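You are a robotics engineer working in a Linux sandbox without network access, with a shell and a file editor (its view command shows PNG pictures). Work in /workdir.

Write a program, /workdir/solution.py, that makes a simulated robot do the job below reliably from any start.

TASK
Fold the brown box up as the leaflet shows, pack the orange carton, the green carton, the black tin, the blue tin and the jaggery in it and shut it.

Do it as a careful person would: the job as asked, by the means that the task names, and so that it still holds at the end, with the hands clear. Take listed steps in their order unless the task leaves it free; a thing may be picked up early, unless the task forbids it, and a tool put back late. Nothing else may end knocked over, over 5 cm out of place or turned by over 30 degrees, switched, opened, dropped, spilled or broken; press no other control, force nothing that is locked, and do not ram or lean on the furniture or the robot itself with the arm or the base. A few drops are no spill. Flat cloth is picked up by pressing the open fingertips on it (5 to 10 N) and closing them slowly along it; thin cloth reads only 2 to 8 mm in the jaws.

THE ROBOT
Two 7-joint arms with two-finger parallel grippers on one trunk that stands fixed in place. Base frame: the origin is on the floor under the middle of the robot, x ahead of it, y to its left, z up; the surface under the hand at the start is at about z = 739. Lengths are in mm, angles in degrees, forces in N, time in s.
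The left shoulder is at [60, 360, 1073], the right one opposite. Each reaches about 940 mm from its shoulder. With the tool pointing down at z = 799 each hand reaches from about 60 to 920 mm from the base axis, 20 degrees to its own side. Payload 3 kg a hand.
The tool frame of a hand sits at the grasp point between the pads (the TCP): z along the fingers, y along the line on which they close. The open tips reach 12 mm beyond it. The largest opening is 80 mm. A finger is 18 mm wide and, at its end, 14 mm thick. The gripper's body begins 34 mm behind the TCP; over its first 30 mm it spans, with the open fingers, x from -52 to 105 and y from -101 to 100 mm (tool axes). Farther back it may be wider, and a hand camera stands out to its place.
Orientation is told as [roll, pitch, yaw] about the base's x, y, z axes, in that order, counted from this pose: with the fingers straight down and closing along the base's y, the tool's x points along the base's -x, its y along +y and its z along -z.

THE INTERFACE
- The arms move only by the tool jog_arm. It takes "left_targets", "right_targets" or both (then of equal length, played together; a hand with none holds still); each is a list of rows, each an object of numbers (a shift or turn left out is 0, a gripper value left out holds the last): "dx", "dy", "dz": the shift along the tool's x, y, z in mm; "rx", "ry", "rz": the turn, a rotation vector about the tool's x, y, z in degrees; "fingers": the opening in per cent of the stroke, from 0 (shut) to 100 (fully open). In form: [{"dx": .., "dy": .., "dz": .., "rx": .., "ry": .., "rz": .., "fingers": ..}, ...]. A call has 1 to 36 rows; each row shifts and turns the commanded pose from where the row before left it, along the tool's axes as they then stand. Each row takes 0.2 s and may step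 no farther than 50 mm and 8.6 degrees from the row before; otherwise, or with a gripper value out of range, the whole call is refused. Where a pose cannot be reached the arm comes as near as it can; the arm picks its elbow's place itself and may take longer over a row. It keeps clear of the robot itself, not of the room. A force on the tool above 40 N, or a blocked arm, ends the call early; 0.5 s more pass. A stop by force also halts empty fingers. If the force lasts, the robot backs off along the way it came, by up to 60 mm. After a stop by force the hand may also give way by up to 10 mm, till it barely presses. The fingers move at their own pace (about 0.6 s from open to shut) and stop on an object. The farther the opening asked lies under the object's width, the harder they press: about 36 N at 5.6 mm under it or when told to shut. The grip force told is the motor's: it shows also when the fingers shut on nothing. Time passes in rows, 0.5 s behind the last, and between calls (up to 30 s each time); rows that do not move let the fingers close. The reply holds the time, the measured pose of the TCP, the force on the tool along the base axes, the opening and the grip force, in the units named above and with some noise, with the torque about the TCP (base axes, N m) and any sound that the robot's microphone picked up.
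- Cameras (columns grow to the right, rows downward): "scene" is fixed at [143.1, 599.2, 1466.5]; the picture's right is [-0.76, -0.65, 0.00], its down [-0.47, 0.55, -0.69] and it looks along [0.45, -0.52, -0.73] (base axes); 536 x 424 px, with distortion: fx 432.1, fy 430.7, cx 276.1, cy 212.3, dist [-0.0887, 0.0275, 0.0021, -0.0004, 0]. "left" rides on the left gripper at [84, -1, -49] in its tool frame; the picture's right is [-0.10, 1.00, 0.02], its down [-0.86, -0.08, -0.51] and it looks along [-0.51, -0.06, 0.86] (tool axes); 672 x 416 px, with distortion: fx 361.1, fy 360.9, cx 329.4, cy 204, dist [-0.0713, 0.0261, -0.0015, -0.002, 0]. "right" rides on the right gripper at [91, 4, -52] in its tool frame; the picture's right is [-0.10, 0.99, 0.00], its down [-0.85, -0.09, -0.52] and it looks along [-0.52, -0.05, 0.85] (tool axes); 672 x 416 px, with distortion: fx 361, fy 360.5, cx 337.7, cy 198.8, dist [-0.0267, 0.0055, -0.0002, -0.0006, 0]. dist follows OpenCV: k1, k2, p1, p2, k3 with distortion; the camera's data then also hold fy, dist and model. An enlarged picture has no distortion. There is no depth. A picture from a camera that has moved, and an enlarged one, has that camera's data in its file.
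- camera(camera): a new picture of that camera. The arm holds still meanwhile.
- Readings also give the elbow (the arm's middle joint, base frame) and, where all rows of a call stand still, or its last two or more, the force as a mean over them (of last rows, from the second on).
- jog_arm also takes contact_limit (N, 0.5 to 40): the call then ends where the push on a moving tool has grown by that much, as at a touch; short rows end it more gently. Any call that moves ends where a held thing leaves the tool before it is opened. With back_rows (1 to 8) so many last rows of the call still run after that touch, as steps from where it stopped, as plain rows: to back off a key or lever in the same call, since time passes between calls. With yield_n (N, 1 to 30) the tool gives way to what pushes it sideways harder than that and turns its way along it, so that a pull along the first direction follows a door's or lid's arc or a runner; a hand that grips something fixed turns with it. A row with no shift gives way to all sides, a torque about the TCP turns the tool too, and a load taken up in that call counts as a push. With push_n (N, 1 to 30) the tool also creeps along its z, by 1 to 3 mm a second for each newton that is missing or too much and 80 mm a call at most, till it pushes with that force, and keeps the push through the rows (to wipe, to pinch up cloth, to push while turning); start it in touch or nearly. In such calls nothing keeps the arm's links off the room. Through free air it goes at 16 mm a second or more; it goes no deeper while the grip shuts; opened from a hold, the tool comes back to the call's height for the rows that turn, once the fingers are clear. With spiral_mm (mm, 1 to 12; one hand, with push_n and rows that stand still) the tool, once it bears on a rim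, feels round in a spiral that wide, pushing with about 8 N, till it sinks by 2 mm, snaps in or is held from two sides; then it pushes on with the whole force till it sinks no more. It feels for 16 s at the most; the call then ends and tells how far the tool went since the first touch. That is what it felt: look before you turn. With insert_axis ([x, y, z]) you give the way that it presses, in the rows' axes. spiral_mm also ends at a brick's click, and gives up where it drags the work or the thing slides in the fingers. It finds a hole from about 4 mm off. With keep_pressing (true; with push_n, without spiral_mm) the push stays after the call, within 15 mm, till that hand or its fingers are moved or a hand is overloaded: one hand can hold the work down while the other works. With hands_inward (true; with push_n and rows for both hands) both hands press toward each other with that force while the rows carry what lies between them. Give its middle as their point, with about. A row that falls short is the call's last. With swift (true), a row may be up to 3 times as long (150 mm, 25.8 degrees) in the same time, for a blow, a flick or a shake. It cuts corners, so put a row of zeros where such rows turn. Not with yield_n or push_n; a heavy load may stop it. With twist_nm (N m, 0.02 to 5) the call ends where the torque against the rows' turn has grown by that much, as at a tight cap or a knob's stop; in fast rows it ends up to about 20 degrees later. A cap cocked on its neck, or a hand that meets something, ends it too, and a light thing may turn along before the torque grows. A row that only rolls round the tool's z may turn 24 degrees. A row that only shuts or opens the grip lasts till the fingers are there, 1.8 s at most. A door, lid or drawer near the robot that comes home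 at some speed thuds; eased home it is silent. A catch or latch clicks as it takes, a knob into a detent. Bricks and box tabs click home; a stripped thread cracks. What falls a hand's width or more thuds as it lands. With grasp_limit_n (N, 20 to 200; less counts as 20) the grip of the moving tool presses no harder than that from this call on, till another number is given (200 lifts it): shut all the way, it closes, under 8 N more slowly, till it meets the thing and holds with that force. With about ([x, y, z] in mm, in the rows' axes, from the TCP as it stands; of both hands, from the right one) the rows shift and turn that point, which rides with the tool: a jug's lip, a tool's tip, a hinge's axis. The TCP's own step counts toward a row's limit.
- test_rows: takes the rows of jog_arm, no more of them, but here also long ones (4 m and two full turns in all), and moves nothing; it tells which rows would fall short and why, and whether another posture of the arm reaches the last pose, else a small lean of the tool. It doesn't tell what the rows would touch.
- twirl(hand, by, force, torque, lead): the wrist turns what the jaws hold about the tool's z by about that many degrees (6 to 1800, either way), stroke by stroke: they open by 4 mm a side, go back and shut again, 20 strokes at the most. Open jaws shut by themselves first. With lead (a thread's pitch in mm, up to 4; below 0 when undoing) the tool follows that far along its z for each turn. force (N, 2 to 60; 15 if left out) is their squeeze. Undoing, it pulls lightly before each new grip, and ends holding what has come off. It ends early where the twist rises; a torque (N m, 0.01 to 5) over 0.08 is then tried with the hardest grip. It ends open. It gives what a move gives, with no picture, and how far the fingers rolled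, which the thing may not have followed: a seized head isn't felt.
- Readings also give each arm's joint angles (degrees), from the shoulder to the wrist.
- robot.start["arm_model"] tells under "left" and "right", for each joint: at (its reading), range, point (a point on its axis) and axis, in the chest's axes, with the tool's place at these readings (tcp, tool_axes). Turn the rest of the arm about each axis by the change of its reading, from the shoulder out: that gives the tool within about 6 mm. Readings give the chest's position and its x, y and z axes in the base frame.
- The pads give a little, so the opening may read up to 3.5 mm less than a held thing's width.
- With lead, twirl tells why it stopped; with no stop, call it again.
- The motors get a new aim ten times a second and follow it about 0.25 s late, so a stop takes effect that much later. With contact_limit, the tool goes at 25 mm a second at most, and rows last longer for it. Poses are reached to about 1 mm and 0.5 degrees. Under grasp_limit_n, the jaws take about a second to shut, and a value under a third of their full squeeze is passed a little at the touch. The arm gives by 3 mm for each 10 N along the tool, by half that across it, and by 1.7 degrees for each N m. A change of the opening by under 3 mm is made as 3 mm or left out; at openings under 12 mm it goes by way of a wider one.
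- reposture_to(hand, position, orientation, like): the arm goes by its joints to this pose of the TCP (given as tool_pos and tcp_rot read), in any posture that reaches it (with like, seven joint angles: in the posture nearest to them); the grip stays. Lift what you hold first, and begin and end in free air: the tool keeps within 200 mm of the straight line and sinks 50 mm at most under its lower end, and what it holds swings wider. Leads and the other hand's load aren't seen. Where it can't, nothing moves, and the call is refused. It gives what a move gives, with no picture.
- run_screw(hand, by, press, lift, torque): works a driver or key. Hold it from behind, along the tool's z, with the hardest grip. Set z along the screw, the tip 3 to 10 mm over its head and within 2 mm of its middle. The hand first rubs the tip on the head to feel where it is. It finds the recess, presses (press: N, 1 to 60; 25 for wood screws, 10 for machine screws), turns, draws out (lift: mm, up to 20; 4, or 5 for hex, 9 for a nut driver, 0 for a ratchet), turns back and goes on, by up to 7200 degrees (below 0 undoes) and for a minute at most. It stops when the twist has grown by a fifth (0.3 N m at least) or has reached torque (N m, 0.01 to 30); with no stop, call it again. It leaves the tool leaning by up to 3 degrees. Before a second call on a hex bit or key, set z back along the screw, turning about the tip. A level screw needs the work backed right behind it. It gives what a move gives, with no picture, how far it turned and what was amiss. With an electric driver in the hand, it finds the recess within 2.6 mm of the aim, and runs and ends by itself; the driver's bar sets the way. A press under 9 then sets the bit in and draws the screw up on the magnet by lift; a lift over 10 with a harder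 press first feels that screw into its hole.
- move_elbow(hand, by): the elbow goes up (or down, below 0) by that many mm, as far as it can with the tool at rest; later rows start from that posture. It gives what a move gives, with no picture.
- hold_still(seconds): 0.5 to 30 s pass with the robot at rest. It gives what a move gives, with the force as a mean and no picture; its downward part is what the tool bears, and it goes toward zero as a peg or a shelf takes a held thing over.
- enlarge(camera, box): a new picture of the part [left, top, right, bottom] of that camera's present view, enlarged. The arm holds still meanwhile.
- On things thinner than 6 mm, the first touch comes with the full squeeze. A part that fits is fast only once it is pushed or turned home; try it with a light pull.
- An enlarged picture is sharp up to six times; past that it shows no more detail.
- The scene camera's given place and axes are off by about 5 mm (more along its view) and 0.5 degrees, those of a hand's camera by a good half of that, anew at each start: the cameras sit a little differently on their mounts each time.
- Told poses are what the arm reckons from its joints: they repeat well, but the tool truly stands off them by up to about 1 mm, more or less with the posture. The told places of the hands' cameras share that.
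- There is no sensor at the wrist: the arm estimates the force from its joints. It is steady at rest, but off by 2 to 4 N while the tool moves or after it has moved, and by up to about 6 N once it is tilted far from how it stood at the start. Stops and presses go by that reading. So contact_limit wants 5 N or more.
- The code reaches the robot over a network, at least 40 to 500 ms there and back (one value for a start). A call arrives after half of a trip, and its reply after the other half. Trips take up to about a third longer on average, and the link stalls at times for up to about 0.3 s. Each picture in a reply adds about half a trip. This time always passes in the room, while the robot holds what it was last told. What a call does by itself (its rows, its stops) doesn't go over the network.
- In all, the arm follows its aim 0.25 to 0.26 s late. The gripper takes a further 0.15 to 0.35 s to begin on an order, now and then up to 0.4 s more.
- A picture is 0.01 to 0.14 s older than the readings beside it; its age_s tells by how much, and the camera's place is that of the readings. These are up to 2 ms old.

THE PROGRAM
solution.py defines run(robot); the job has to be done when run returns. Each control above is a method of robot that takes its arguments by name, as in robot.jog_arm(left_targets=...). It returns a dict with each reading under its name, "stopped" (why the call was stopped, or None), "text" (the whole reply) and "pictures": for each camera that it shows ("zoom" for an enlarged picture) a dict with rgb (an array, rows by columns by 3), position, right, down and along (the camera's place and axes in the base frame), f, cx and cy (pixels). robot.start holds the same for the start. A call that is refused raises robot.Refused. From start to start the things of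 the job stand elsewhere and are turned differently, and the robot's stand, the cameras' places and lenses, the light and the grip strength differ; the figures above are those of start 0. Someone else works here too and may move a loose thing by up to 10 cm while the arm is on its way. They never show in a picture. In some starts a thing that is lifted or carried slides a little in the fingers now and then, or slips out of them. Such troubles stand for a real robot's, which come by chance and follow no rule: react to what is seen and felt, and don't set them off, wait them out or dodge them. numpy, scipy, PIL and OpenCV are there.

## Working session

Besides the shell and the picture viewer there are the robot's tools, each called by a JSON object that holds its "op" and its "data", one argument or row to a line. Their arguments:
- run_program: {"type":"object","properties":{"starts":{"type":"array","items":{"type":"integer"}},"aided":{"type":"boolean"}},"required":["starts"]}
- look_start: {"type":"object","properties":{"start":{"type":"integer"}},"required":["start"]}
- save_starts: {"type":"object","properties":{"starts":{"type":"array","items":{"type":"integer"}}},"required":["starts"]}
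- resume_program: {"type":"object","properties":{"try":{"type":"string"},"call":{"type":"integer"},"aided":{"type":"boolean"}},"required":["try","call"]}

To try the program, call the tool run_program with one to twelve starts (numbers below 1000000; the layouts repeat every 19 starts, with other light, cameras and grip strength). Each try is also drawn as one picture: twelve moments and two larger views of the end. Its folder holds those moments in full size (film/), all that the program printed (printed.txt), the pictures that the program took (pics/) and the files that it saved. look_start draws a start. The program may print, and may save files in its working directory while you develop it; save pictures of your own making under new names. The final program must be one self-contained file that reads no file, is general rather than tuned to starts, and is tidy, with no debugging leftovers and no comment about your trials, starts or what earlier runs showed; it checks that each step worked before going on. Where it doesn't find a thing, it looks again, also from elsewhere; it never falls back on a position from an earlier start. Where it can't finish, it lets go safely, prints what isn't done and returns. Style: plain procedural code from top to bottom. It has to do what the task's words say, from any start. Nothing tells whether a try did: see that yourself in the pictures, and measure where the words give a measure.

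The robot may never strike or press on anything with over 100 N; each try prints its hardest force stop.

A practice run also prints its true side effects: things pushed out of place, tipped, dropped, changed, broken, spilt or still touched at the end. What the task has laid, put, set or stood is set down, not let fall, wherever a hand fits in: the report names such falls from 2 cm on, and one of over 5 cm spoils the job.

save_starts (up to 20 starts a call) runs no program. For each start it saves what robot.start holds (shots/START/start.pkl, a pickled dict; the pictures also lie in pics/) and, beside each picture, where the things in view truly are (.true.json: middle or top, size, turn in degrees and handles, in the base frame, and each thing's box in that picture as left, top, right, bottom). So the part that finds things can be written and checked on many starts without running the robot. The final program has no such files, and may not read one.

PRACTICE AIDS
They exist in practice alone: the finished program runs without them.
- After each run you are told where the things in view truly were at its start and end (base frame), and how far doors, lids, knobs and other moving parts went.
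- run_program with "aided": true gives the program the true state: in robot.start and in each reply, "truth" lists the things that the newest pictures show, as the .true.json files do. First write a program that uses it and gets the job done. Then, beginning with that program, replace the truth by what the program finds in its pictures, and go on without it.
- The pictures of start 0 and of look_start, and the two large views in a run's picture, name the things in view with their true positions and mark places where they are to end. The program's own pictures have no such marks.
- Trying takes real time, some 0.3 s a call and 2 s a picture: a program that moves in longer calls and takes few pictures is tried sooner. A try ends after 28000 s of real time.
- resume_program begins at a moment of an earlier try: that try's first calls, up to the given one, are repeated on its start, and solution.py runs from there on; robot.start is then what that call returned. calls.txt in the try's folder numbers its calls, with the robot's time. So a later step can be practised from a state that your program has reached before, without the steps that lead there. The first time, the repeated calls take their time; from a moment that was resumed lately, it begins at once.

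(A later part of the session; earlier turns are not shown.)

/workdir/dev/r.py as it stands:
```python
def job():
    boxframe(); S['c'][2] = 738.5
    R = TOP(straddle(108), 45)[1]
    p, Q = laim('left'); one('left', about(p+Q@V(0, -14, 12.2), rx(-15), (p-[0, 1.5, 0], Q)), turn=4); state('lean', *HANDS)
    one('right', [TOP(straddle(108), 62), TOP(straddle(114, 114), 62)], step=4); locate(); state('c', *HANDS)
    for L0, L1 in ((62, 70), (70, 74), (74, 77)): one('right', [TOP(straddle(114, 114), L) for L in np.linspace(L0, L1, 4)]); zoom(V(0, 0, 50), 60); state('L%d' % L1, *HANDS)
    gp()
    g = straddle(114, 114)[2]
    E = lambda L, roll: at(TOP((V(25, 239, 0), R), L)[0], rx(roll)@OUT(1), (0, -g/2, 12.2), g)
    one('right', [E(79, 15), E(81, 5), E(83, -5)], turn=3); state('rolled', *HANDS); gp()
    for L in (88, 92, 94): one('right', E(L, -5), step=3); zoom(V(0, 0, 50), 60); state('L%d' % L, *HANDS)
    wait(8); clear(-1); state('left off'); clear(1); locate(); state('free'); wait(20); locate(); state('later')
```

```bash
cd /workdir && cat mk.sh && ls -la src dev && wc -l src/*.py && cat src/a_motion.py
```

```text
cd /workdir; cat src/[a-h]_*.py src/dbg.py src/r.py > solution.py
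dev:
total 172
drwxr-xr-x 2 agent agent  4096 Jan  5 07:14 .
drwxr-xr-x 8 agent agent  4096 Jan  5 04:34 ..
-rw-r--r-- 1 agent agent  1011 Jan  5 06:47 cal.py
-rw-r--r-- 1 agent agent   962 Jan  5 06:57 dry.py
-rw-r--r-- 1 agent agent   614 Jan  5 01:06 e1.py
-rw-r--r-- 1 agent agent  1156 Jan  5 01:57 e10.py
-rw-r--r-- 1 agent agent  1423 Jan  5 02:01 e11.py
-rw-r--r-- 1 agent agent  1650 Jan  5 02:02 e12.py
-rw-r--r-- 1 agent agent  1272 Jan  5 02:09 e13.py
-rw-r--r-- 1 agent agent  1588 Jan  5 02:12 e14.py
-rw-r--r-- 1 agent agent  1780 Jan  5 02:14 e15.py
-rw-r--r-- 1 agent agent   975 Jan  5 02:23 e16.py
-rw-r--r-- 1 agent agent  1255 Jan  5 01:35 e2.py
-rw-r--r-- 1 agent agent   948 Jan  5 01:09 e3.py
-rw-r--r-- 1 agent agent  1245 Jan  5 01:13 e4.py
-rw-r--r-- 1 agent agent  1837 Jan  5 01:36 e5.py
-rw-r--r-- 1 agent agent  1086 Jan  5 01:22 e6.py
-rw-r--r-- 1 agent agent  1591 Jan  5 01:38 e7.py
-rw-r--r-- 1 agent agent  1922 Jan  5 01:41 e8.py
-rw-r--r-- 1 agent agent  1676 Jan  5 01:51 e9.py
-rw-r--r-- 1 agent agent 10277 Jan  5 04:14 f1.py
-rw-r--r-- 1 agent agent  2775 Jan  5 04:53 fake.py
-rw-r--r-- 1 agent agent   807 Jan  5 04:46 fam.py
-rw-r--r-- 1 agent agent  3087 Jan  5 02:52 kin.py
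-rw-r--r-- 1 agent agent  2214 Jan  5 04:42 layout.py
-rw-r--r-- 1 agent agent  4089 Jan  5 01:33 lib0.py
-rw-r--r-- 1 agent agent  6243 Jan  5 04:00 lib1.py
-rw-r--r-- 1 agent agent   599 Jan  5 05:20 logs.py
-rw-r--r-- 1 agent agent   904 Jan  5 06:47 plan.py
-rw-r--r-- 1 agent agent  1347 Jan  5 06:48 plan2.py
-rw-r--r-- 1 agent agent   933 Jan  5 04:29 r.py
-rw-r--r-- 1 agent agent  1700 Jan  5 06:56 r_data.py
-rw-r--r-- 1 agent agent  1577 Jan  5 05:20 r_full.py
-rw-r--r-- 1 agent agent  1254 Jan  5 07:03 r_job.py
-rw-r--r-- 1 agent agent  1326 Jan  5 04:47 scan.py
-rw-r--r-- 1 agent agent  1057 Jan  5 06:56 slack.py
-rw-r--r-- 1 agent agent  2350 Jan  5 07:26 th.py
-rw-r--r-- 1 agent agent  1343 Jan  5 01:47 top.py
-rw-r--r-- 1 agent agent   550 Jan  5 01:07 vis0.py
-rw-r--r-- 1 agent agent  1822 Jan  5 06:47 vt.py

src:
total 76
drwxr-xr-x 2 agent agent  4096 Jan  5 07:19 .
drwxr-xr-x 8 agent agent  4096 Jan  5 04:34 ..
-rw-r--r-- 1 agent agent  9402 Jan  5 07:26 a_motion.py
-rw-r--r-- 1 agent agent 13123 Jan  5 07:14 b_vision.py
-rw-r--r-- 1 agent agent  3746 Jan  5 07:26 c_things.py
-rw-r--r-- 1 agent agent  3048 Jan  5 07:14 d_place.py
-rw-r--r-- 1 agent agent  3147 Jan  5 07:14 dbg.py
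-rw-r--r-- 1 agent agent  6155 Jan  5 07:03 e_tray.py
-rw-r--r-- 1 agent agent  8200 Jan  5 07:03 f_lid.py
-rw-r--r-- 1 agent agent  3886 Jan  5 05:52 g_pack.py
-rw-r--r-- 1 agent agent  1254 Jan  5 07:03 r.py
  243 src/a_motion.py
  248 src/b_vision.py
   62 src/c_things.py
   48 src/d_place.py
   47 src/dbg.py
  139 src/e_tray.py
  155 src/f_lid.py
   77 src/g_pack.py
   27 src/r.py
 1046 total
"""Folds the mailer box in the leaflet's order, packs the five things into it and shuts it.

Places are in mm in the box's frame: the origin lies on the table under the middle of the box's floor,
x points to its right side, y toward the lid, z up. s is -1 for the left and +1 for the right hand or side.
A pose is (position, axes, opening); an opening of None leaves the fingers as they are.
"""
import functools
import re

import cv2
import numpy as np
from scipy import ndimage
from scipy.optimize import least_squares
from scipy.spatial.transform import Rotation

LEFT, RIGHT = -1, 1
HAND = {LEFT: 'left', RIGHT: 'right'}
DOWN = np.diag([-1.0, 1.0, -1.0])
TIP = 12.2                                          # the fingertips' reach beyond the TCP
UPRIGHT_POSTURE = {LEFT: [-93, 28, 85, 142, -42, 44, -56], RIGHT: [-19, 20, 51, 128, -23, 42, -52]}  # joint angles that keep the elbows apart
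LEVEL_POSTURE = [20, 55, -15, 95, 100, 100, 75]     # joint angles for a hand that points across the box

SETTING_TIME = 8                                    # how long a crease is held bent, so that it takes a set
LID_SLOPE, FLAP_SLOPE, REST_SLOPE = 55, 82, 48      # how steep the lid stands while its wings and its flap are bent

STAND_FRONT = 210                                   # how far the robot's own stand reaches ahead
MAP_MIDDLE, MAP_CELLS, MAP_PITCH = (600, 130), 100, 5
WORKING_PLACE, WORKING_LEEWAY = (475, 160, -76), (55, 50, 7)    # x, y and turn at which both arms reach all of the box
HANDS_ROOM = np.array([(180, -60, 0), (180, 0, 0), (180, 70, 0), (155, -140, 0), (155, 140, 0), (-180, 325, 0), (70, 320, 0)])

# Usual sizes, and the girth at some heights over the foot.
CARTON = dict(round=False, length=70.5, width=42.5, girths={0: 1, 20: 1})
TIN = dict(round=True, length=44, width=44, girths={0: 1, 20: 1})
LUMP = dict(round=True, length=52.5, width=52.5, girths={0: 1, 12: 1, 20: 0.73})
# Colours against the card's, as shade, red over green and blue over green, with their spreads.
THINGS = {'orange carton': dict(CARTON, tint=(-0.22, 0.36, -0.5), spread=(0.35, 0.11, 0.45)),
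          'green carton': dict(CARTON, tint=(-0.32, -0.7, -0.27), spread=(0.35, 0.22, 0.22)),
          'black tin': dict(TIN, tint=(-0.9, -0.13, 0.2), spread=(0.4, 0.07, 0.17)),
          'blue tin': dict(TIN, tint=(-0.27, -0.65, 0.84), spread=(0.35, 0.27, 0.22)),
          'jaggery': dict(LUMP, tint=(-0.68, 0.07, 0.13), spread=(0.28, 0.07, 0.13))}
ON_TABLE, IN_BOX, ON_BOARD = 0, 3, 8                # heights on which a thing may lie

DIRECTIONS = 12
FAINT_EDGE = 0.012

state = {'mounts': {s: np.zeros(6) for s in HAND}}


# ---------------------------------------------------------------- geometry

def vec(*values):
    return np.array(values, float)


def sind(angle):
    return np.sin(np.radians(angle))


def cosd(angle):
    return np.cos(np.radians(angle))


def turn(axis, angle):
    return cv2.Rodrigues(vec(*axis) * np.radians(angle))[0]


def rx(angle):
    return turn((1, 0, 0), angle)


def ry(angle):
    return turn((0, 1, 0), angle)


def rz(angle):
    return turn((0, 0, 1), angle)


def ramp(first, last, step):
    return np.linspace(first, last, int(np.ceil(abs(last - first) / step)) + 1)


def at(place, axes, point=(0, 0, 0), opening=None):
    """The pose that puts a point of the tool at a place."""
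    return vec(*place) - axes @ vec(*point), axes, opening


def about(pivot, rotation, pose):
    return vec(*pivot) + rotation @ (pose[0] - vec(*pivot)), rotation @ pose[1], pose[2]


def shifted(pose, x=0, y=0, z=0):
    return pose[0] + vec(x, y, z), pose[1], pose[2]


def with_opening(pose, opening):
    return pose[0], pose[1], opening


def outward(s, lean=0):
    """Axes of a hand that points down and closes along y, with its camera and its lean to side s."""
    return ry(s * lean) @ rz(90 + 90 * s) @ DOWN


def on_face(angle, radius):
    """Along and across the flat card: a point on the outer face of a panel that is bent by angle."""
    return radius * cosd(angle) + 1.5 * sind(angle), radius * sind(angle) - 1.5 * cosd(angle)


def to_base(pose):
    return state['origin'] + rz(state['yaw']) @ pose[0], rz(state['yaw']) @ pose[1], pose[2]


def to_box(pose):
    return rz(-state['yaw']) @ (pose[0] - state['origin']), rz(-state['yaw']) @ pose[1], pose[2]


# ---------------------------------------------------------------- motion

def require(condition, trouble):
    if not condition:
        raise RuntimeError(trouble)


def call(control, **arguments):
    reply = getattr(state['robot'], control)(**arguments)
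    if 'left_tool_pos' in reply:
        state['reply'] = reply
    state['clicks'] += sum(line.count('click') for line in reply['text'].split('\n') if line.startswith('heard'))
    return reply


def reading(s, name):
    return np.array(state['reply'][HAND[s] + '_' + name], float)


def measured(s):
    axes = Rotation.from_euler('xyz', reading(s, 'tcp_rot'), degrees=True).as_matrix() @ DOWN
    return to_box((reading(s, 'tool_pos'), axes, None))


def aim(s):
    return to_box(state['aim'][s])


def cut_up(ways, step, swing):
    """Cuts the ways of the hands into equally many short steps."""
    steps, now = {s: [] for s in ways}, {s: aim(s) for s in ways}
    for k in range(max(map(len, ways.values()))):
        goal = {s: way[min(k, len(way) - 1)] for s, way in ways.items()}
        shift = {s: goal[s][0] - now[s][0] for s in ways}
        spin = {s: Rotation.from_matrix(now[s][1].T @ goal[s][1]).as_rotvec(degrees=True) for s in ways}
        count = 1 + int(max(max(np.linalg.norm(shift[s]) / step, np.linalg.norm(spin[s]) / swing) for s in ways) * 0.999)
        for s in ways:
            steps[s] += [(now[s][0] + shift[s] * part, now[s][1] @ turn(spin[s], part), goal[s][2])
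                         for part in np.arange(1, count + 1) / count]
        now = goal
    return steps


def as_rows(start, steps):
    rows = []
    for (place, axes, _), (next_place, next_axes, opening) in zip([start] + steps, steps):
        change = np.r_[axes.T @ (next_place - place), Rotation.from_matrix(axes.T @ next_axes).as_rotvec(degrees=True)]
        rows.append(dict(zip(('dx', 'dy', 'dz', 'rx', 'ry', 'rz'), change.tolist())))
        if opening is not None:
            rows[-1]['fingers'] = float(np.clip(opening / 0.8, 0, 100))
    return rows


def move_hands(ways, step=40, swing=8, rewind=1, **options):
    """Moves the hands along their ways. Returns False where a touch that was asked for ended the move."""
    ways = {s: way if isinstance(way, list) else [way] for s, way in ways.items()}
    while all(ways.values()):
        ways, done = cut_up(ways, step, swing), 36
        reply = call('jog_arm', **{HAND[s] + '_targets': as_rows(aim(s), ways[s][:done]) for s in ways}, **options)
        for s in ways:
            state['aim'][s] = to_base(ways[s][:done][-1])
        trouble = reply['stopped'] or ('a pose was out of reach' if 'out of reach' in reply['text'] else None)
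        if trouble:
            # A stop makes both hands give way, so the hand at rest is sent back to its place too.
            count = max(map(len, ways.values()))
            for s in HAND:
                ways.setdefault(s, [with_opening(aim(s), None)] * count)
                state['aim'][s] = to_base(measured(s))
            if 'left the tool' in trouble:
                done = int(re.search(r'row (\d+)', trouble + ' row 36').group(1))
                done, rewind = max(0, min(done, count) - rewind), rewind // 2
            elif reply['stopped'] and 'contact_limit' in options:
                return False
            else:
                raise RuntimeError(trouble)
        ways = {s: way[done:] for s, way in ways.items()}
    return True


def move(s, way, **options):
    return move_hands({s: way}, **options)


def set_fingers(s, opening, **options):
    move(s, with_opening(aim(s), opening), **options)
    return float(reading(s, 'opening'))


def wait(seconds):
    call('hold_still', seconds=seconds)


def repose(s, pose, posture):
    """Takes the arm by its joints to a pose in free air."""
    place, axes, _ = to_base(pose)
    angles = Rotation.from_matrix(axes @ DOWN).as_euler('xyz', degrees=True)
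    call('reposture_to', hand=HAND[s], position=place.tolist(), orientation=angles.tolist(), like=posture)
    state['aim'][s] = to_base(pose)


def raised(pose, height):
    return shifted(pose, z=max(0, height - pose[0][2]))


def reach(s, pose, height=110):
    """Goes up, across at a safe height and slowly down to a pose."""
    move(s, [raised(with_opening(aim(s), None), height), raised(pose, height)])
    move(s, pose, step=15)


def take_posture(s, posture=None):
    """Takes a hand beside the box, pointing down, and swings its elbow outward."""
    beside = to_box((vec(520, state['origin'][1] - s * 240, state['origin'][2] + 170), rz(-80) @ outward(s), 80))
    move(s, (beside[0], aim(s)[1], 80) if aim(s)[1][2, 2] > -0.5 else beside)
    repose(s, beside, posture or UPRIGHT_POSTURE[s])


def withdraw(s):
    """Lifts a hand out of the work and takes it to where its camera overlooks the box."""
    here, lookout = with_opening(aim(s), None), (vec(s * 140, 50, 280), outward(s), 80)
    if here[0][2] < 270:
        move(s, [shifted(here, z=10), shifted(here, z=25), raised(shifted(here, z=25), 130)])
        take_posture(s)
    move(s, [raised(aim(s), 240), lookout])
```

```bash
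cd /workdir && cat src/b_vision.py src/c_things.py
```

```text
# ---------------------------------------------------------------- pictures

def ridges(energy, across, along):
    """How strongly a line runs through each pixel, for each of DIRECTIONS directions."""
    y, x = np.mgrid[-9:10, -9:10]
    maps = []
    for angle in np.arange(DIRECTIONS) * 180 / DIRECTIONS:
        side = (y * cosd(angle) - x * sind(angle)) / across
        bell = np.exp(-(side ** 2 + ((x * cosd(angle) + y * sind(angle)) / along) ** 2) / 2)
        kernel = bell * ((side ** 2 * bell).sum() / bell.sum() - side ** 2)
        maps.append(cv2.filter2D(energy, -1, kernel / kernel[kernel > 0].sum()))
    return np.maximum(maps, 0)


def direction_of(tangents):
    return np.rint(np.arctan2(tangents[..., 1], tangents[..., 0]) / np.pi * DIRECTIONS).astype(int) % DIRECTIONS


def edge_energy(rgb):
    shades = cv2.GaussianBlur(np.log(rgb + 25), (0, 0), 0.6)
    slopes = cv2.Sobel(shades, -1, 1, 0) ** 2 + cv2.Sobel(shades, -1, 0, 1) ** 2
    return np.nan_to_num(np.sqrt(slopes.mean(axis=2)) / 8)


def as_view(s, picture):
    """A hand camera's picture with its edges marked, and with the hand's own fingers blanked out."""
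    view = dict(picture, hand=s, rgb=np.full(np.shape(picture['rgb']), np.nan, np.float32))
    view['rgb'][1:-1, 1:-1] = picture['rgb'][1:-1, 1:-1]
    place, axes, _ = to_base(measured(s))
    for k in (-1, 1):
        finger = [(x, k * (reading(s, 'opening') / 2 + y), z) for x in (-11, 11) for y, z in ((-3, 14), (18, 14), (-3, -25), (34, -25))]
        cv2.fillConvexPoly(view['rgb'], cv2.convexHull(project(view, place + finger @ axes.T).astype(np.int32)), (np.nan,) * 3)
    view['energy'] = edge_energy(view['rgb'])
    view['ridges'] = ridges(view['energy'], 1.8, 4)
    view['rgb'] = cv2.GaussianBlur(view['rgb'], (9, 9), 0.8)
    return view


def photograph(s):
    return as_view(s, call('camera', camera=HAND[s])['pictures'][HAND[s]])


def camera_pose(view):
    """The camera's place and axes, corrected for how it truly sits on its mount."""
    error = state['mounts'][view['hand']]
    axes = np.array([view['right'], view['down'], view['along']], float).T
    return view['position'] + axes @ error[:3], axes @ turn(error[3:], 1)


def project(view, points):
    """Columns and rows of points in the base frame; far outside the picture for what lies beside or behind the camera."""
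    eye, axes = camera_pose(view)
    local = (points - eye) @ axes
    x, y = (local[..., k] / np.maximum(local[..., 2], 1) for k in (0, 1))
    k1, k2, p1, p2, k3 = view.get('dist', np.zeros(5))
    r2 = np.minimum(x * x + y * y, 2)
    stretch = 1 + r2 * (k1 + r2 * (k2 + r2 * k3))
    return np.stack([view['cx'] + view['f'] * (x * stretch + 2 * p1 * x * y + p2 * (r2 + 2 * x * x)),
                     view['cy'] + view.get('fy', view['f']) * (y * stretch + 2 * p2 * x * y + p1 * (r2 + 2 * y * y))], axis=-1)


def in_picture(view, pixels):
    columns, rows = np.moveaxis(np.clip(pixels, 0, np.subtract(view['energy'].shape[::-1], 1)).astype(int), -1, 0)
    return np.isfinite(view['rgb'][rows, columns, 0])


def level_grid(middle, z, cells, pitch):
    """Points of a level square in the base frame; its columns run along x and its rows along y."""
    rows, columns = np.mgrid[-cells:cells + 1, -cells:cells + 1] * pitch
    return np.stack([middle[0] + columns, middle[1] + rows, np.full(rows.shape, z)], axis=-1)


def from_above(view, image, grid, outside=0):
    pixels = np.clip(project(view, grid), -100, 5000).astype(np.float32)
    return cv2.remap(image, pixels, None, cv2.INTER_LINEAR, borderValue=(outside,) * 3)


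def certainty(ridge):
    return ridge ** 2 / (ridge ** 2 + FAINT_EDGE ** 2)


def line_scores(maps, offsets, tangents, rim):
    """For each cell of ridge maps, less a rim, how well an outline matches that is laid about that cell."""
    size = len(maps[0]) - 2 * rim
    score = np.zeros((size, size), np.float32)
    for (column, row, _), direction in zip(np.rint(offsets).astype(int) + rim, direction_of(tangents)):
        score += maps[direction, row:row + size, column:column + size]
    return score


def edge_profiles(view, points, tangents, offsets):
    """The pixels of an edge's points, the picture's directions across it and the ridge at some offsets across it."""
    pixels = project(view, points)
    along = project(view, points + tangents) - pixels
    across = along[:, ::-1] * (-1, 1) / (np.linalg.norm(along, axis=1, keepdims=True) + 1e-9)
    spots = pixels[:, None] + across[:, None] * np.asarray(offsets)[:, None]
    layers = np.broadcast_to(direction_of(along)[:, None], spots.shape[:2])
    return pixels, across, ndimage.map_coordinates(view['ridges'], [layers, spots[..., 1], spots[..., 0]], order=1)


# ---------------------------------------------------------------- the box's shape

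def cut_pattern():
    """Each panel's parent and its outline on the flat blank, which begins and ends on its crease."""
    def mirrored(*half):
        return list(half) + [(-x, y) for x, y in half[::-1]]

    panels = {'floor': (None, mirrored((91.5, -79), (91.5, 79))),
              'front wall': ('floor', mirrored((93, -79), (93, -128.8))),
              'wall top': ('front wall', mirrored((90, -128.8), (90, -135.3))),
              'inner wall': ('wall top', mirrored((88.5, -135.3), (88.5, -183.6), (68, -183.6), (68, -186.5), (33.5, -186.5), (33.5, -183.6))),
              'back wall': ('floor', mirrored((91.3, 79), (91.3, 129.2))),
              'lid': ('back wall', mirrored((87, 129.2), (87, 277.3))),
              'lid flap': ('lid', mirrored((81, 277.3), (69.7, 318.5)))}
    wing = np.array([(87, 137), (94, 138), (103, 143.5), (111.5, 152), (120, 165), (128, 182.5), (128, 255), (87, 271)])
    ear = np.array([(94.5, 75.8), (94.5, 135), (129.7, 135), (139.4, 116), (139.4, 75.8)])
    for s, side in HAND.items():
        panels[side + ' side'] = 'floor', np.array([(91.5, -75.8), (141.7, -75.8), (141.7, 75.8), (91.5, 75.8)]) * (s, 1)
        panels[side + ' front ear'] = side + ' side', ear * (s, -1)
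        panels[side + ' back ear'] = side + ' side', ear * (s, 1)
        panels[side + ' lid wing'] = 'lid', wing * (s, 1)
    return {name: (parent, np.array([(x, y, 1.5) for x, y in outline])) for name, (parent, outline) in panels.items()}


def chart_cell(points):
    """Where points of the flat blank lie in its chart of half millimetres."""
    return np.clip(np.rint(points[..., :2] * 2 + 400), 0, 1099).astype(np.int32)


@functools.cache
def box_model():
    """The panels with their creases, a chart that tells the panel at each point, and points along all edges."""
    panels, chart, edges = [], np.full((1100, 1100), 255, np.uint8), []
    for index, (name, (parent, outline)) in enumerate(cut_pattern().items()):
        cv2.fillPoly(chart, [chart_cell(outline)], index)
        sense = np.sign(cv2.contourArea(outline[:, :2].astype(np.float32), oriented=True))
        for k, (first, last) in enumerate(zip(np.roll(outline, 1, axis=0), outline)):
            length = np.linalg.norm(last - first)
            tangent, count = sense * (last - first) / length, int(length / 9)
            if k == 0:
                panels.append((name, parent, first, tangent))
            edges += [(index, k == 0, first + (last - first) * (n + 0.5) / count, tangent) for n in range(count)]
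    owner, crease, points, tangents = map(np.array, zip(*edges))
    beyond = chart_cell(points + np.cross(tangents, (0, 0, 0.8)))
    used = (owner > 0) & (crease | (chart[beyond[:, 1], beyond[:, 0]] == 255))
    return panels, chart, owner[used], crease[used], points[used], tangents[used]


def panel_frames(box):
    """The turn and the shift that take each panel from the flat blank to its place in the base frame."""
    frames = {None: (rz(box['yaw']), vec(box['x'], box['y'], box['z']))}
    for name, parent, pivot, axis in box_model()[0]:
        axes = frames[parent][0] @ turn(axis, box.get(name, 0))
        frames[name] = axes, frames[parent][1] + (frames[parent][0] - axes) @ pivot
    return map(np.array, zip(*list(frames.values())[1:]))


def box_edges(box, views):
    """For each view, the points and the directions of the box's edges as its camera sees them."""
    panels, _, owner, crease, flat, tangents = box_model()
    axes, shifts = panel_frames(box)
    half = vec(*[box.get(panel[0], 0) for panel in panels])[owner, None] / 2
    points = np.einsum('nij,nj->ni', axes[owner], flat) + shifts[owner]
    tangents, normals = np.einsum('nij,nj->ni', axes[owner], tangents), axes[owner, :, 2]
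    outwards = np.cross(tangents, normals)
    for view in views:
        rays = camera_pose(view)[0] - points
        near_face = np.sign((rays * normals).sum(axis=1)) * ((rays * outwards).sum(axis=1) < 0)
        yield points + 1.5 * np.where(crease[:, None], sind(half) * outwards - cosd(half) * normals, near_face[:, None] * normals), tangents


def showing(box, view, points):
    """Which of the edges' points are neither hidden by a panel nor on a crease too flat to show."""
    panels, chart, owner, crease = box_model()[:4]
    axes, shifts = panel_frames(box)
    starts = (points - shifts[:, None]) @ axes
    rays = (camera_pose(view)[0] - points) @ axes
    part = (1.5 - starts[..., 2]) / (rays[..., 2] + 1e-9)
    cells = chart_cell(starts + part[..., None] * rays)
    hidden = (part > 0.001) & (part < 1) & (chart[cells[..., 1], cells[..., 0]] == np.arange(len(panels))[:, None])
    bent = vec(*[box.get(panel[0], 0) for panel in panels])[owner] > 40
    return in_picture(view, project(view, points)) & ~hidden.any(axis=0) & (bent | ~crease)


def edge_marks(box, views):
    """How surely each edge point that should show is there in the pictures."""
    marks = []
    for view, (points, tangents) in zip(views, box_edges(box, views)):
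        seen = showing(box, view, points)
        marks.append(certainty((edge_profiles(view, points[seen], tangents[seen], (-1.5, 0, 1.5))[2] * (0.6, 1, 0.6)).max(axis=1)))
    return np.concatenate(marks)


def merit(box, views):
    return (edge_marks(box, views) - 0.35).sum()


def search_box(box, views, span, swing):
    """The place within span and the turn within swing at which the box's level edges match the pictures best."""
    pitch, rim = 2.5, 140
    cells = int(span / pitch)
    home = vec(box['x'], box['y'], box['z'])
    samples = []
    for view, (points, tangents) in zip(views, box_edges(box, views)):
        seen = (showing(box, view, points) | ~in_picture(view, project(view, points))) & (np.abs(tangents[:, 2]) < 0.4)
        levels = np.rint((points[:, 2] - home[2] - 2) / 8)
        for level in np.unique(levels[seen]):
            chosen = seen & (levels == level)
            if chosen.sum() > 5:
                grid = level_grid(home, points[chosen, 2].mean(), cells + rim, pitch)
                maps = certainty(ridges(from_above(view, cv2.GaussianBlur(view['energy'], (0, 0), 1), grid), 1.4, 3))
                samples.append((maps, (points[chosen] - home) / pitch, tangents[chosen]))
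    best = -1, box
    for angle in ramp(-swing, swing, 1):
        score = sum(line_scores(maps, offsets @ rz(angle).T, tangents @ rz(angle).T, rim) for maps, offsets, tangents in samples)
        _, top, _, (column, row) = cv2.minMaxLoc(score)
        if top > best[0]:
            best = top, dict(box, x=home[0] + (column - cells) * pitch, y=home[1] + (row - cells) * pitch, yaw=box['yaw'] + angle)
    return best[1]


def fit_box(box, views, free, spans=(5, 3, 2), cameras=()):
    """Draws the box's edges onto those in the pictures by its free values, and by the named cameras' mounts."""
    def unpack(values):
        state['mounts'].update(zip(cameras, values[len(free):].reshape(-1, 6)))
        return dict(box, **dict(zip(free, values)))

    def misses(values):
        edges = box_edges(unpack(values), views)
        return np.concatenate([((project(view, points[seen]) - targets) * pull).sum(axis=1)
                               for view, (points, _), (seen, targets, pull) in zip(views, edges, matches)] + [(values - usual) / leeway])

    values = np.concatenate([[box[name] for name in free]] + [state['mounts'][s] for s in cameras])
    usual = np.r_[values[:len(free)], np.zeros(6 * len(cameras))]
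    leeway = np.r_[np.full(len(free), 6), (8, 8, 8, 1, 1, 1) * len(cameras)]
    for span in spans:
        offsets, matches, guess = ramp(-span, span, 0.25), [], unpack(values)
        for view, (points, tangents) in zip(views, box_edges(guess, views)):
            seen = showing(guess, view, points)
            pixels, across, profiles = edge_profiles(view, points[seen], tangents[seen], offsets)
            peaks = profiles.max(axis=1, keepdims=True)
            crests = np.maximum(profiles - 0.7 * peaks, 1e-9)
            weights = certainty(peaks) * (peaks > profiles[:, [0, -1]].max(axis=1, keepdims=True))
            matches.append((seen, pixels + across * (crests @ offsets / crests.sum(axis=1))[:, None], across * weights))
        values = least_squares(misses, values, loss='cauchy', f_scale=span / 3, x_scale=leeway, max_nfev=8).x
    return unpack(values)


# ---------------------------------------------------------------- the shapes of the things to pack

def tint_of(rgb):
    red, green, blue = np.moveaxis(np.log(rgb + 10), -1, 0)
    return np.stack([(red + green + blue) / 3, red - green, blue - green], axis=-1)


def silhouette(thing, view, z):
    """A thing's outline as a camera sees it against the level z: points from the thing's middle, and their directions."""
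    if thing['round']:
        normals = np.array([rz(angle)[:, 0] for angle in range(0, 360, 10)])
        rim = normals * thing['width'] / 2
    else:
        sides = [(rz(angle), part) for angle in (0, 90, 180, 270) for part in np.linspace(-0.85, 0.85, 9)]
        normals = np.array([axes[:, 0] for axes, _ in sides]) @ rz(-thing['yaw'])
        rim = np.array([axes @ (1, part, 0) for axes, part in sides]) * (thing['length'] / 2, thing['width'] / 2, 0) @ rz(-thing['yaw'])
    eye = camera_pose(view)[0] - (*thing['place'], z)
    rays = np.array([rim * girth + (0, 0, state['origin'][2] + thing['level'] + height - z) for height, girth in thing['girths'].items()]) - eye
    cast = eye - rays * eye[2] / rays[..., 2:]
    return cast[(cast * normals).sum(axis=2).argmax(axis=0), np.arange(len(rim))], normals @ rz(90)


def thing_maps(thing, view, grid, pitch):
    """On a level grid: how like a thing the colour is, and ridge maps in which the bounds of that colour count most."""
    plan = from_above(view, view['rgb'], grid, np.nan)
    seen = np.isfinite(plan[..., 0])
    misfit = np.fmin(np.linalg.norm((tint_of(plan) - state['card'] - thing['tint']) / thing['spread'], axis=-1), 3.5).astype(np.float32)
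    unlettered = cv2.morphologyEx(misfit, cv2.MORPH_OPEN, cv2.getStructuringElement(cv2.MORPH_ELLIPSE, (12 // pitch + 1,) * 2))
    bounds = np.clip(ndimage.morphological_gradient(unlettered, 8 // pitch + 1), 0.4, 1)
    return seen, np.exp(-unlettered ** 4 / 30), np.where(seen, certainty(ridges(edge_energy(plan), 1.5, 2.5) / 2) * bounds, 0.3)


def match_thing(thing, views, span, pitch, choices):
    """The place within span and the choice of its other values at which a thing's outline and colour match best."""
    def placed(shape):
        outlines = [silhouette(shape, view, z) for view in views]
        score = likeness * np.mean([line_scores(ridge, np.clip(points / pitch, -rim, rim), tangents, rim) / len(points)
                                    for ridge, (points, tangents) in zip(maps, outlines)], axis=0)
        _, best, _, (column, row) = cv2.minMaxLoc(score)
        return dict(shape, found_at=grid[row + rim, column + rim, :2], match=best)

    rim, z = 60 // pitch, state['origin'][2] + thing['level'] + 10
    grid = level_grid(thing['place'], z, span // pitch + rim, pitch)
    seen, likeness, maps = zip(*[thing_maps(thing, view, grid, pitch) for view in views])
    likeness = cv2.blur(sum(likeness) / sum(seen).clip(1), (30 // pitch,) * 2)[rim:-rim, rim:-rim]
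    thing = placed(thing)
    for name, values in choices:
        if name in ('width', 'level') or not thing['round']:
            thing = max((placed(dict(thing, **{name: value})) for value in values), key=lambda shape: shape['match'])
    return dict(thing, place=thing['found_at'])


def spot_thing(name, views, place, level, span):
    return match_thing(dict(THINGS[name], name=name, place=place, level=level, yaw=0), views, span, 2, [('yaw', range(0, 180, 6))])


def fit_thing(thing, views, levels):
    sizes = [(size, THINGS[thing['name']][size] * ramp(0.92, 1.08, 0.02)) for size in ('width', 'length')]
    thing = match_thing(thing, views, 14, 1, ([('yaw', thing['yaw'] + ramp(-6, 6, 1))] + sizes + [('level', levels)]) * 2)
    return dict(thing, length=thing['width']) if thing['round'] else thing
```

```bash
cd /workdir && cat src/d_place.py src/e_tray.py
```

```text
# ---------------------------------------------------------------- the working place

def map_table(views):
    """The room to the nearest thing at each cell of the table's map, and the table's near edge as a place and a turn."""
    grid = level_grid(MAP_MIDDLE, state['origin'][2], MAP_CELLS, MAP_PITCH)
    cells = chart_cell((grid - state['origin']) @ rz(state['yaw']))
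    off_blank = MAP_PITCH * ndimage.distance_transform_edt(box_model()[1][cells[..., 1], cells[..., 0]] == 255)
    plans = np.ma.masked_invalid([np.log(from_above(view, view['rgb'], grid, np.nan) + 10) for view in views])
    plans[:, (off_blank < 8) | (grid[..., 0] < STAND_FRONT + 15)] = np.ma.masked
    steps = [np.ma.median(np.roll(plans, 1, axis) - np.roll(plans, -1, axis), axis=0).filled(0) for axis in (2, 1)]
    steps = np.abs(steps).mean(axis=3)

    lines = [(vec(x, state['origin'][1], 0), rz(angle)) for x in ramp(STAND_FRONT, state['origin'][0] - 30, 3) for angle in ramp(-30, 30, 0.6)]
    along = ramp(-450, 450, 10)[:, None]
    place, axes = max(lines, key=lambda line: np.clip(map_value(steps[0], line[0] + along * line[1][:, 1]), 0.04, 0.3).sum())

    parts, _ = ndimage.label((np.hypot(*steps) > 0.2) & ((grid - place) @ axes[:, 0] > 20), np.ones((3, 3)))
    outlines = 1.0 * (parts > 0) * (np.bincount(parts.ravel())[parts] > 20)
    behind = np.max([map_value(outlines, state['origin'] + part * (grid - state['origin'])) for part in ramp(0.1, 1, 0.008)], axis=0)
    taken = (ndimage.grey_closing(behind, 7) > 0.5) | (grid[..., 0] < STAND_FRONT - 20)
    return MAP_PITCH * (ndimage.distance_transform_edt(~taken) - ndimage.distance_transform_edt(taken)), (place, axes[:, 0])


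def map_value(chart, points):
    columns, rows = np.moveaxis((points[..., :2] - MAP_MIDDLE) / MAP_PITCH + MAP_CELLS, -1, 0)
    return ndimage.map_coordinates(chart, [rows, columns], order=1, mode='nearest')


def plan_slide(room, edge):
    """A way for the blank to its working place, as rows of x, y and turn, that keeps it on the table and off other things."""
    def placed(way, points):
        return np.array([points @ rz(yaw).T + (x, y, 0) for x, y, yaw in way])

    def faults(values):
        way = values.reshape(-1, 3)
        inside = (placed(way, vec((0, -72, 0), (0, 60, 0))) - edge[0]) @ edge[1]
        return np.r_[0.15 * (np.diff(np.vstack([start, way]), axis=0) * (1, 1, 4)).ravel(),
                     0.5 * np.maximum(28 - map_value(room, placed(way, outline)).min(axis=1), 0),
                     np.maximum((30, 60) - inside, 0).ravel(),
                     np.maximum(14 - map_value(room, placed(way[-1:], HANDS_ROOM)), 0).ravel(),
                     0.3 * np.maximum(70 - inside[-1, 0], 0),
                     10 * (way[-1] - WORKING_PLACE) / WORKING_LEEWAY,
                     15 * ((way[-1] - WORKING_PLACE) / WORKING_LEEWAY) ** 3]

    start, outline = vec(*state['origin'][:2], state['yaw']), box_model()[4]
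    return least_squares(faults, np.linspace(start, WORKING_PLACE, 13)[1:].ravel(), max_nfev=60).x.reshape(-1, 3)


# ---------------------------------------------------------------- folding the tray

def heel(s, x, y, z, lean, opening=60):
    """The outer edge of the fingertips at a place on side s."""
    return at((s * x, y, z), outward(s, lean), (9, 0, TIP), opening)


def toe(s, x, y, z, lean, up=0):
    """The inner flank of the fingers, so far up from their tips, at a place on side s."""
    return at((s * x, y, z), outward(s, lean), (-9, 0, TIP - up), 60)


def hold_down(s, x, y, lean=15):
    reach(s, heel(s, x, y, 12, lean, 75))
    move(s, heel(s, x, y, -2.5, lean, 75), step=3)


def crease_right_side():
    """Holds the right side down and lifts the blank by its left edge, so that the right side stays a little raised."""
    def edge(angle, radius, z=0):
        return at((91.5 - radius * cosd(angle), 15, z + radius * sind(angle)), ry(-2.5) @ rz(90) @ DOWN, (0, 35, TIP), 70)

    hold_down(RIGHT, 118, 15)
    reach(LEFT, edge(0, 243, 15))
    move(LEFT, [edge(0, 243, 5), edge(0, 239), edge(0, 234), edge(0, 227)])
    move(LEFT, [edge(angle, 227) for angle in ramp(1, 36, 1)])
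    wait(5)
    move(LEFT, [edge(angle, 227) for angle in ramp(35, 10, 2)] + [edge(10, 245)])


def crease_left_side():
    """Holds the left side down and lifts the blank by its raised right edge."""
    def edge(angle):
        return toe(RIGHT, 228 * cosd(angle) - 91.5, 15, 228 * sind(angle), min(4.5 + 2.4 * angle, 34 - 0.4 * angle), min(5 + angle, 12))

    hold_down(LEFT, 118, 15)
    reach(RIGHT, heel(RIGHT, 168, 15, 1.5, 12))
    move(RIGHT, [edge(angle) for angle in (3, 4, 6, 8, *ramp(10, 50, 4))], step=12)
    wait(5)
    move(RIGHT, [edge(angle) for angle in ramp(50, 10, 4)] + [heel(RIGHT, 190, 15, 30, 20)])


def fold_side(s, extra):
    """Bends a side well past upright, so that it springs back to upright."""
    def push(angle):
        up = min(13, 6.5 + angle / 10)
        radius, up, lead = (50.2, up, 2) if angle < 65 else (50.2 - up, 0, 0)
        x, z = on_face(angle, radius)
        return toe(s, 91.5 + x - lead, 0, 1.5 + z, np.interp(angle, (15, 35, 90, 140), (12, 25, 25, 15)), up)

    hold_down(-s, 45, 10 - 10 * s)
    reach(s, heel(s, 168, 0, 1.5, 12))
    move(s, [push(angle) for angle in ramp(15, 160 + extra, 5)], step=8)
    wait(SETTING_TIME)
    move(s, [push(angle) for angle in ramp(160, 70, 10)] + [heel(s, 150, 0, 40, 20)])


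def fold_ear(hand, s, end, extra):
    """Sweeps an ear inward with shut fingers. end is -1 at the front and +1 at the back."""
    corners = np.array([(x, k * y, z) for x in (-9, 9) for k in (-1, 1) for y, z in ((14, TIP), (19, -10))])

    def push(angle):
        along, normal = vec(-s * sind(angle), end * cosd(angle), 0), vec(s * cosd(angle), end * sind(angle), 0)
        axes = ry(s * np.interp(angle, (60, 120), (14, 0))) @ rx(np.interp(angle, (0, 60, 90, 120), (0, 10, 10, 0)) * (end < 0)) @ outward(hand)
        body = corners @ axes.T
        place = (vec(s * 91.5, end * 75.8, np.interp(angle, (0, 90, 130), (7, 8, 12)) - body[:, 2].min())
                 + (np.interp(angle, (20, 90), (52, 42)) - TIP * axes[:, 2] @ along) * along + (1.5 - (body @ normal).min()) * normal)
        return place, axes, 0

    last = 155 + extra
    move(hand, (vec(hand * 100, end * 130, 130), outward(hand), 0))
    reach(hand, push(-55), 74)
    move(hand, [push(angle) for angle in ramp(-45, last, 7)])
    wait(SETTING_TIME)
    move(hand, [push(angle) for angle in ramp(last, 70, 12)] + [shifted(push(70), z=55), shifted(push(70), x=90 * (hand != s), z=60)])


def side_grip(y, z, roll, pitch=0, opening=0):
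    """The right hand on the right side wall, with the box tipped forward by pitch."""
    return about((0, -80, 0.5), rx(pitch), at((91.5, y, z), rx(roll) @ rz(-90) @ DOWN, (0, 0, TIP), opening))


def take_side(*grip):
    reach(RIGHT, side_grip(*grip, opening=40))
    require(set_fingers(RIGHT, 0) > 1, 'the side wall is not between the fingers')


def crease_front():
    """Tips the box forward over the front crease, so that the front wall stays a little raised."""
    grip = (-42, 9, 0)
    take_side(*grip)
    move(RIGHT, [side_grip(*grip, pitch) for pitch in ramp(6, 42, 6)])
    wait(5)
    move(RIGHT, [side_grip(*grip, pitch) for pitch in ramp(42, 0, 7)])
    set_fingers(RIGHT, 40)


def raise_front():
    """Lifts the front wall upright and bends its upper half inward."""
    def push(y, z, roll, up=0):
        return at((53, y, z), rx(roll) @ outward(RIGHT), (0, 25, TIP - up), 50)

    def lift(angle):
        radius = np.interp(angle, (40, 70), (103, 106))
        return push(-79 - radius * cosd(angle) - 1.5 * sind(angle), radius * sind(angle),
                    np.interp(angle, (50, 90), (18, 5)), np.clip((radius * sind(angle) - 6) / 0.95, 0, 15))

    def bend(angle):
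        return push(-80.5 + 38 * sind(angle), 52 + 36 * cosd(angle), 5)

    reach(RIGHT, push(-205, 6, 18))
    move(RIGHT, [lift(angle) for angle in ramp(10, 90, 4)] + [bend(angle) for angle in ramp(10, 90, 10)], step=8)
    wait(3)
    move(RIGHT, [bend(angle) for angle in ramp(80, 30, 10)] + [push(-110, 80, 5), push(-125, 75, 5), push(-125, 115, 5)])


def roll_front():
    """Rolls the inner wall down over the ears and presses its tabs into their slots."""
    def inner_finger(y, z, opening):
        return at((51, y, z), outward(RIGHT), (0, -opening / 2, TIP), opening)

    def roll(angle):
        y, z = on_face(angle, np.interp(angle, (0, 66), (32, 46)))
        return inner_finger(y - 72.5, 51.3 - z, y + 9)

    def astride(z, opening):
        return at((51, -75.7, z), outward(RIGHT), (0, 0, TIP), opening)

    reach(RIGHT, inner_finger(-150, 62, 50), 125)
    move(RIGHT, [inner_finger(y, z, 50) for y, z in ((-110, 64), (-80, 66), (-60, 64), (-42, 54))]
         + [roll(angle) for angle in ramp(0, 30, 5)], step=5)
    withdraw(LEFT)
    move(RIGHT, [roll(angle) for angle in ramp(30, 66, 4)] + [inner_finger(gap - 80.5, 9.5, gap) for gap in ramp(25, 10, 3)])
    set_fingers(RIGHT, 0, grasp_limit_n=20)
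    move(RIGHT, astride(1, 0), step=2)
    set_fingers(RIGHT, 16, grasp_limit_n=200)
    move(RIGHT, [astride(15, 16), astride(25, 30)], step=4)
```

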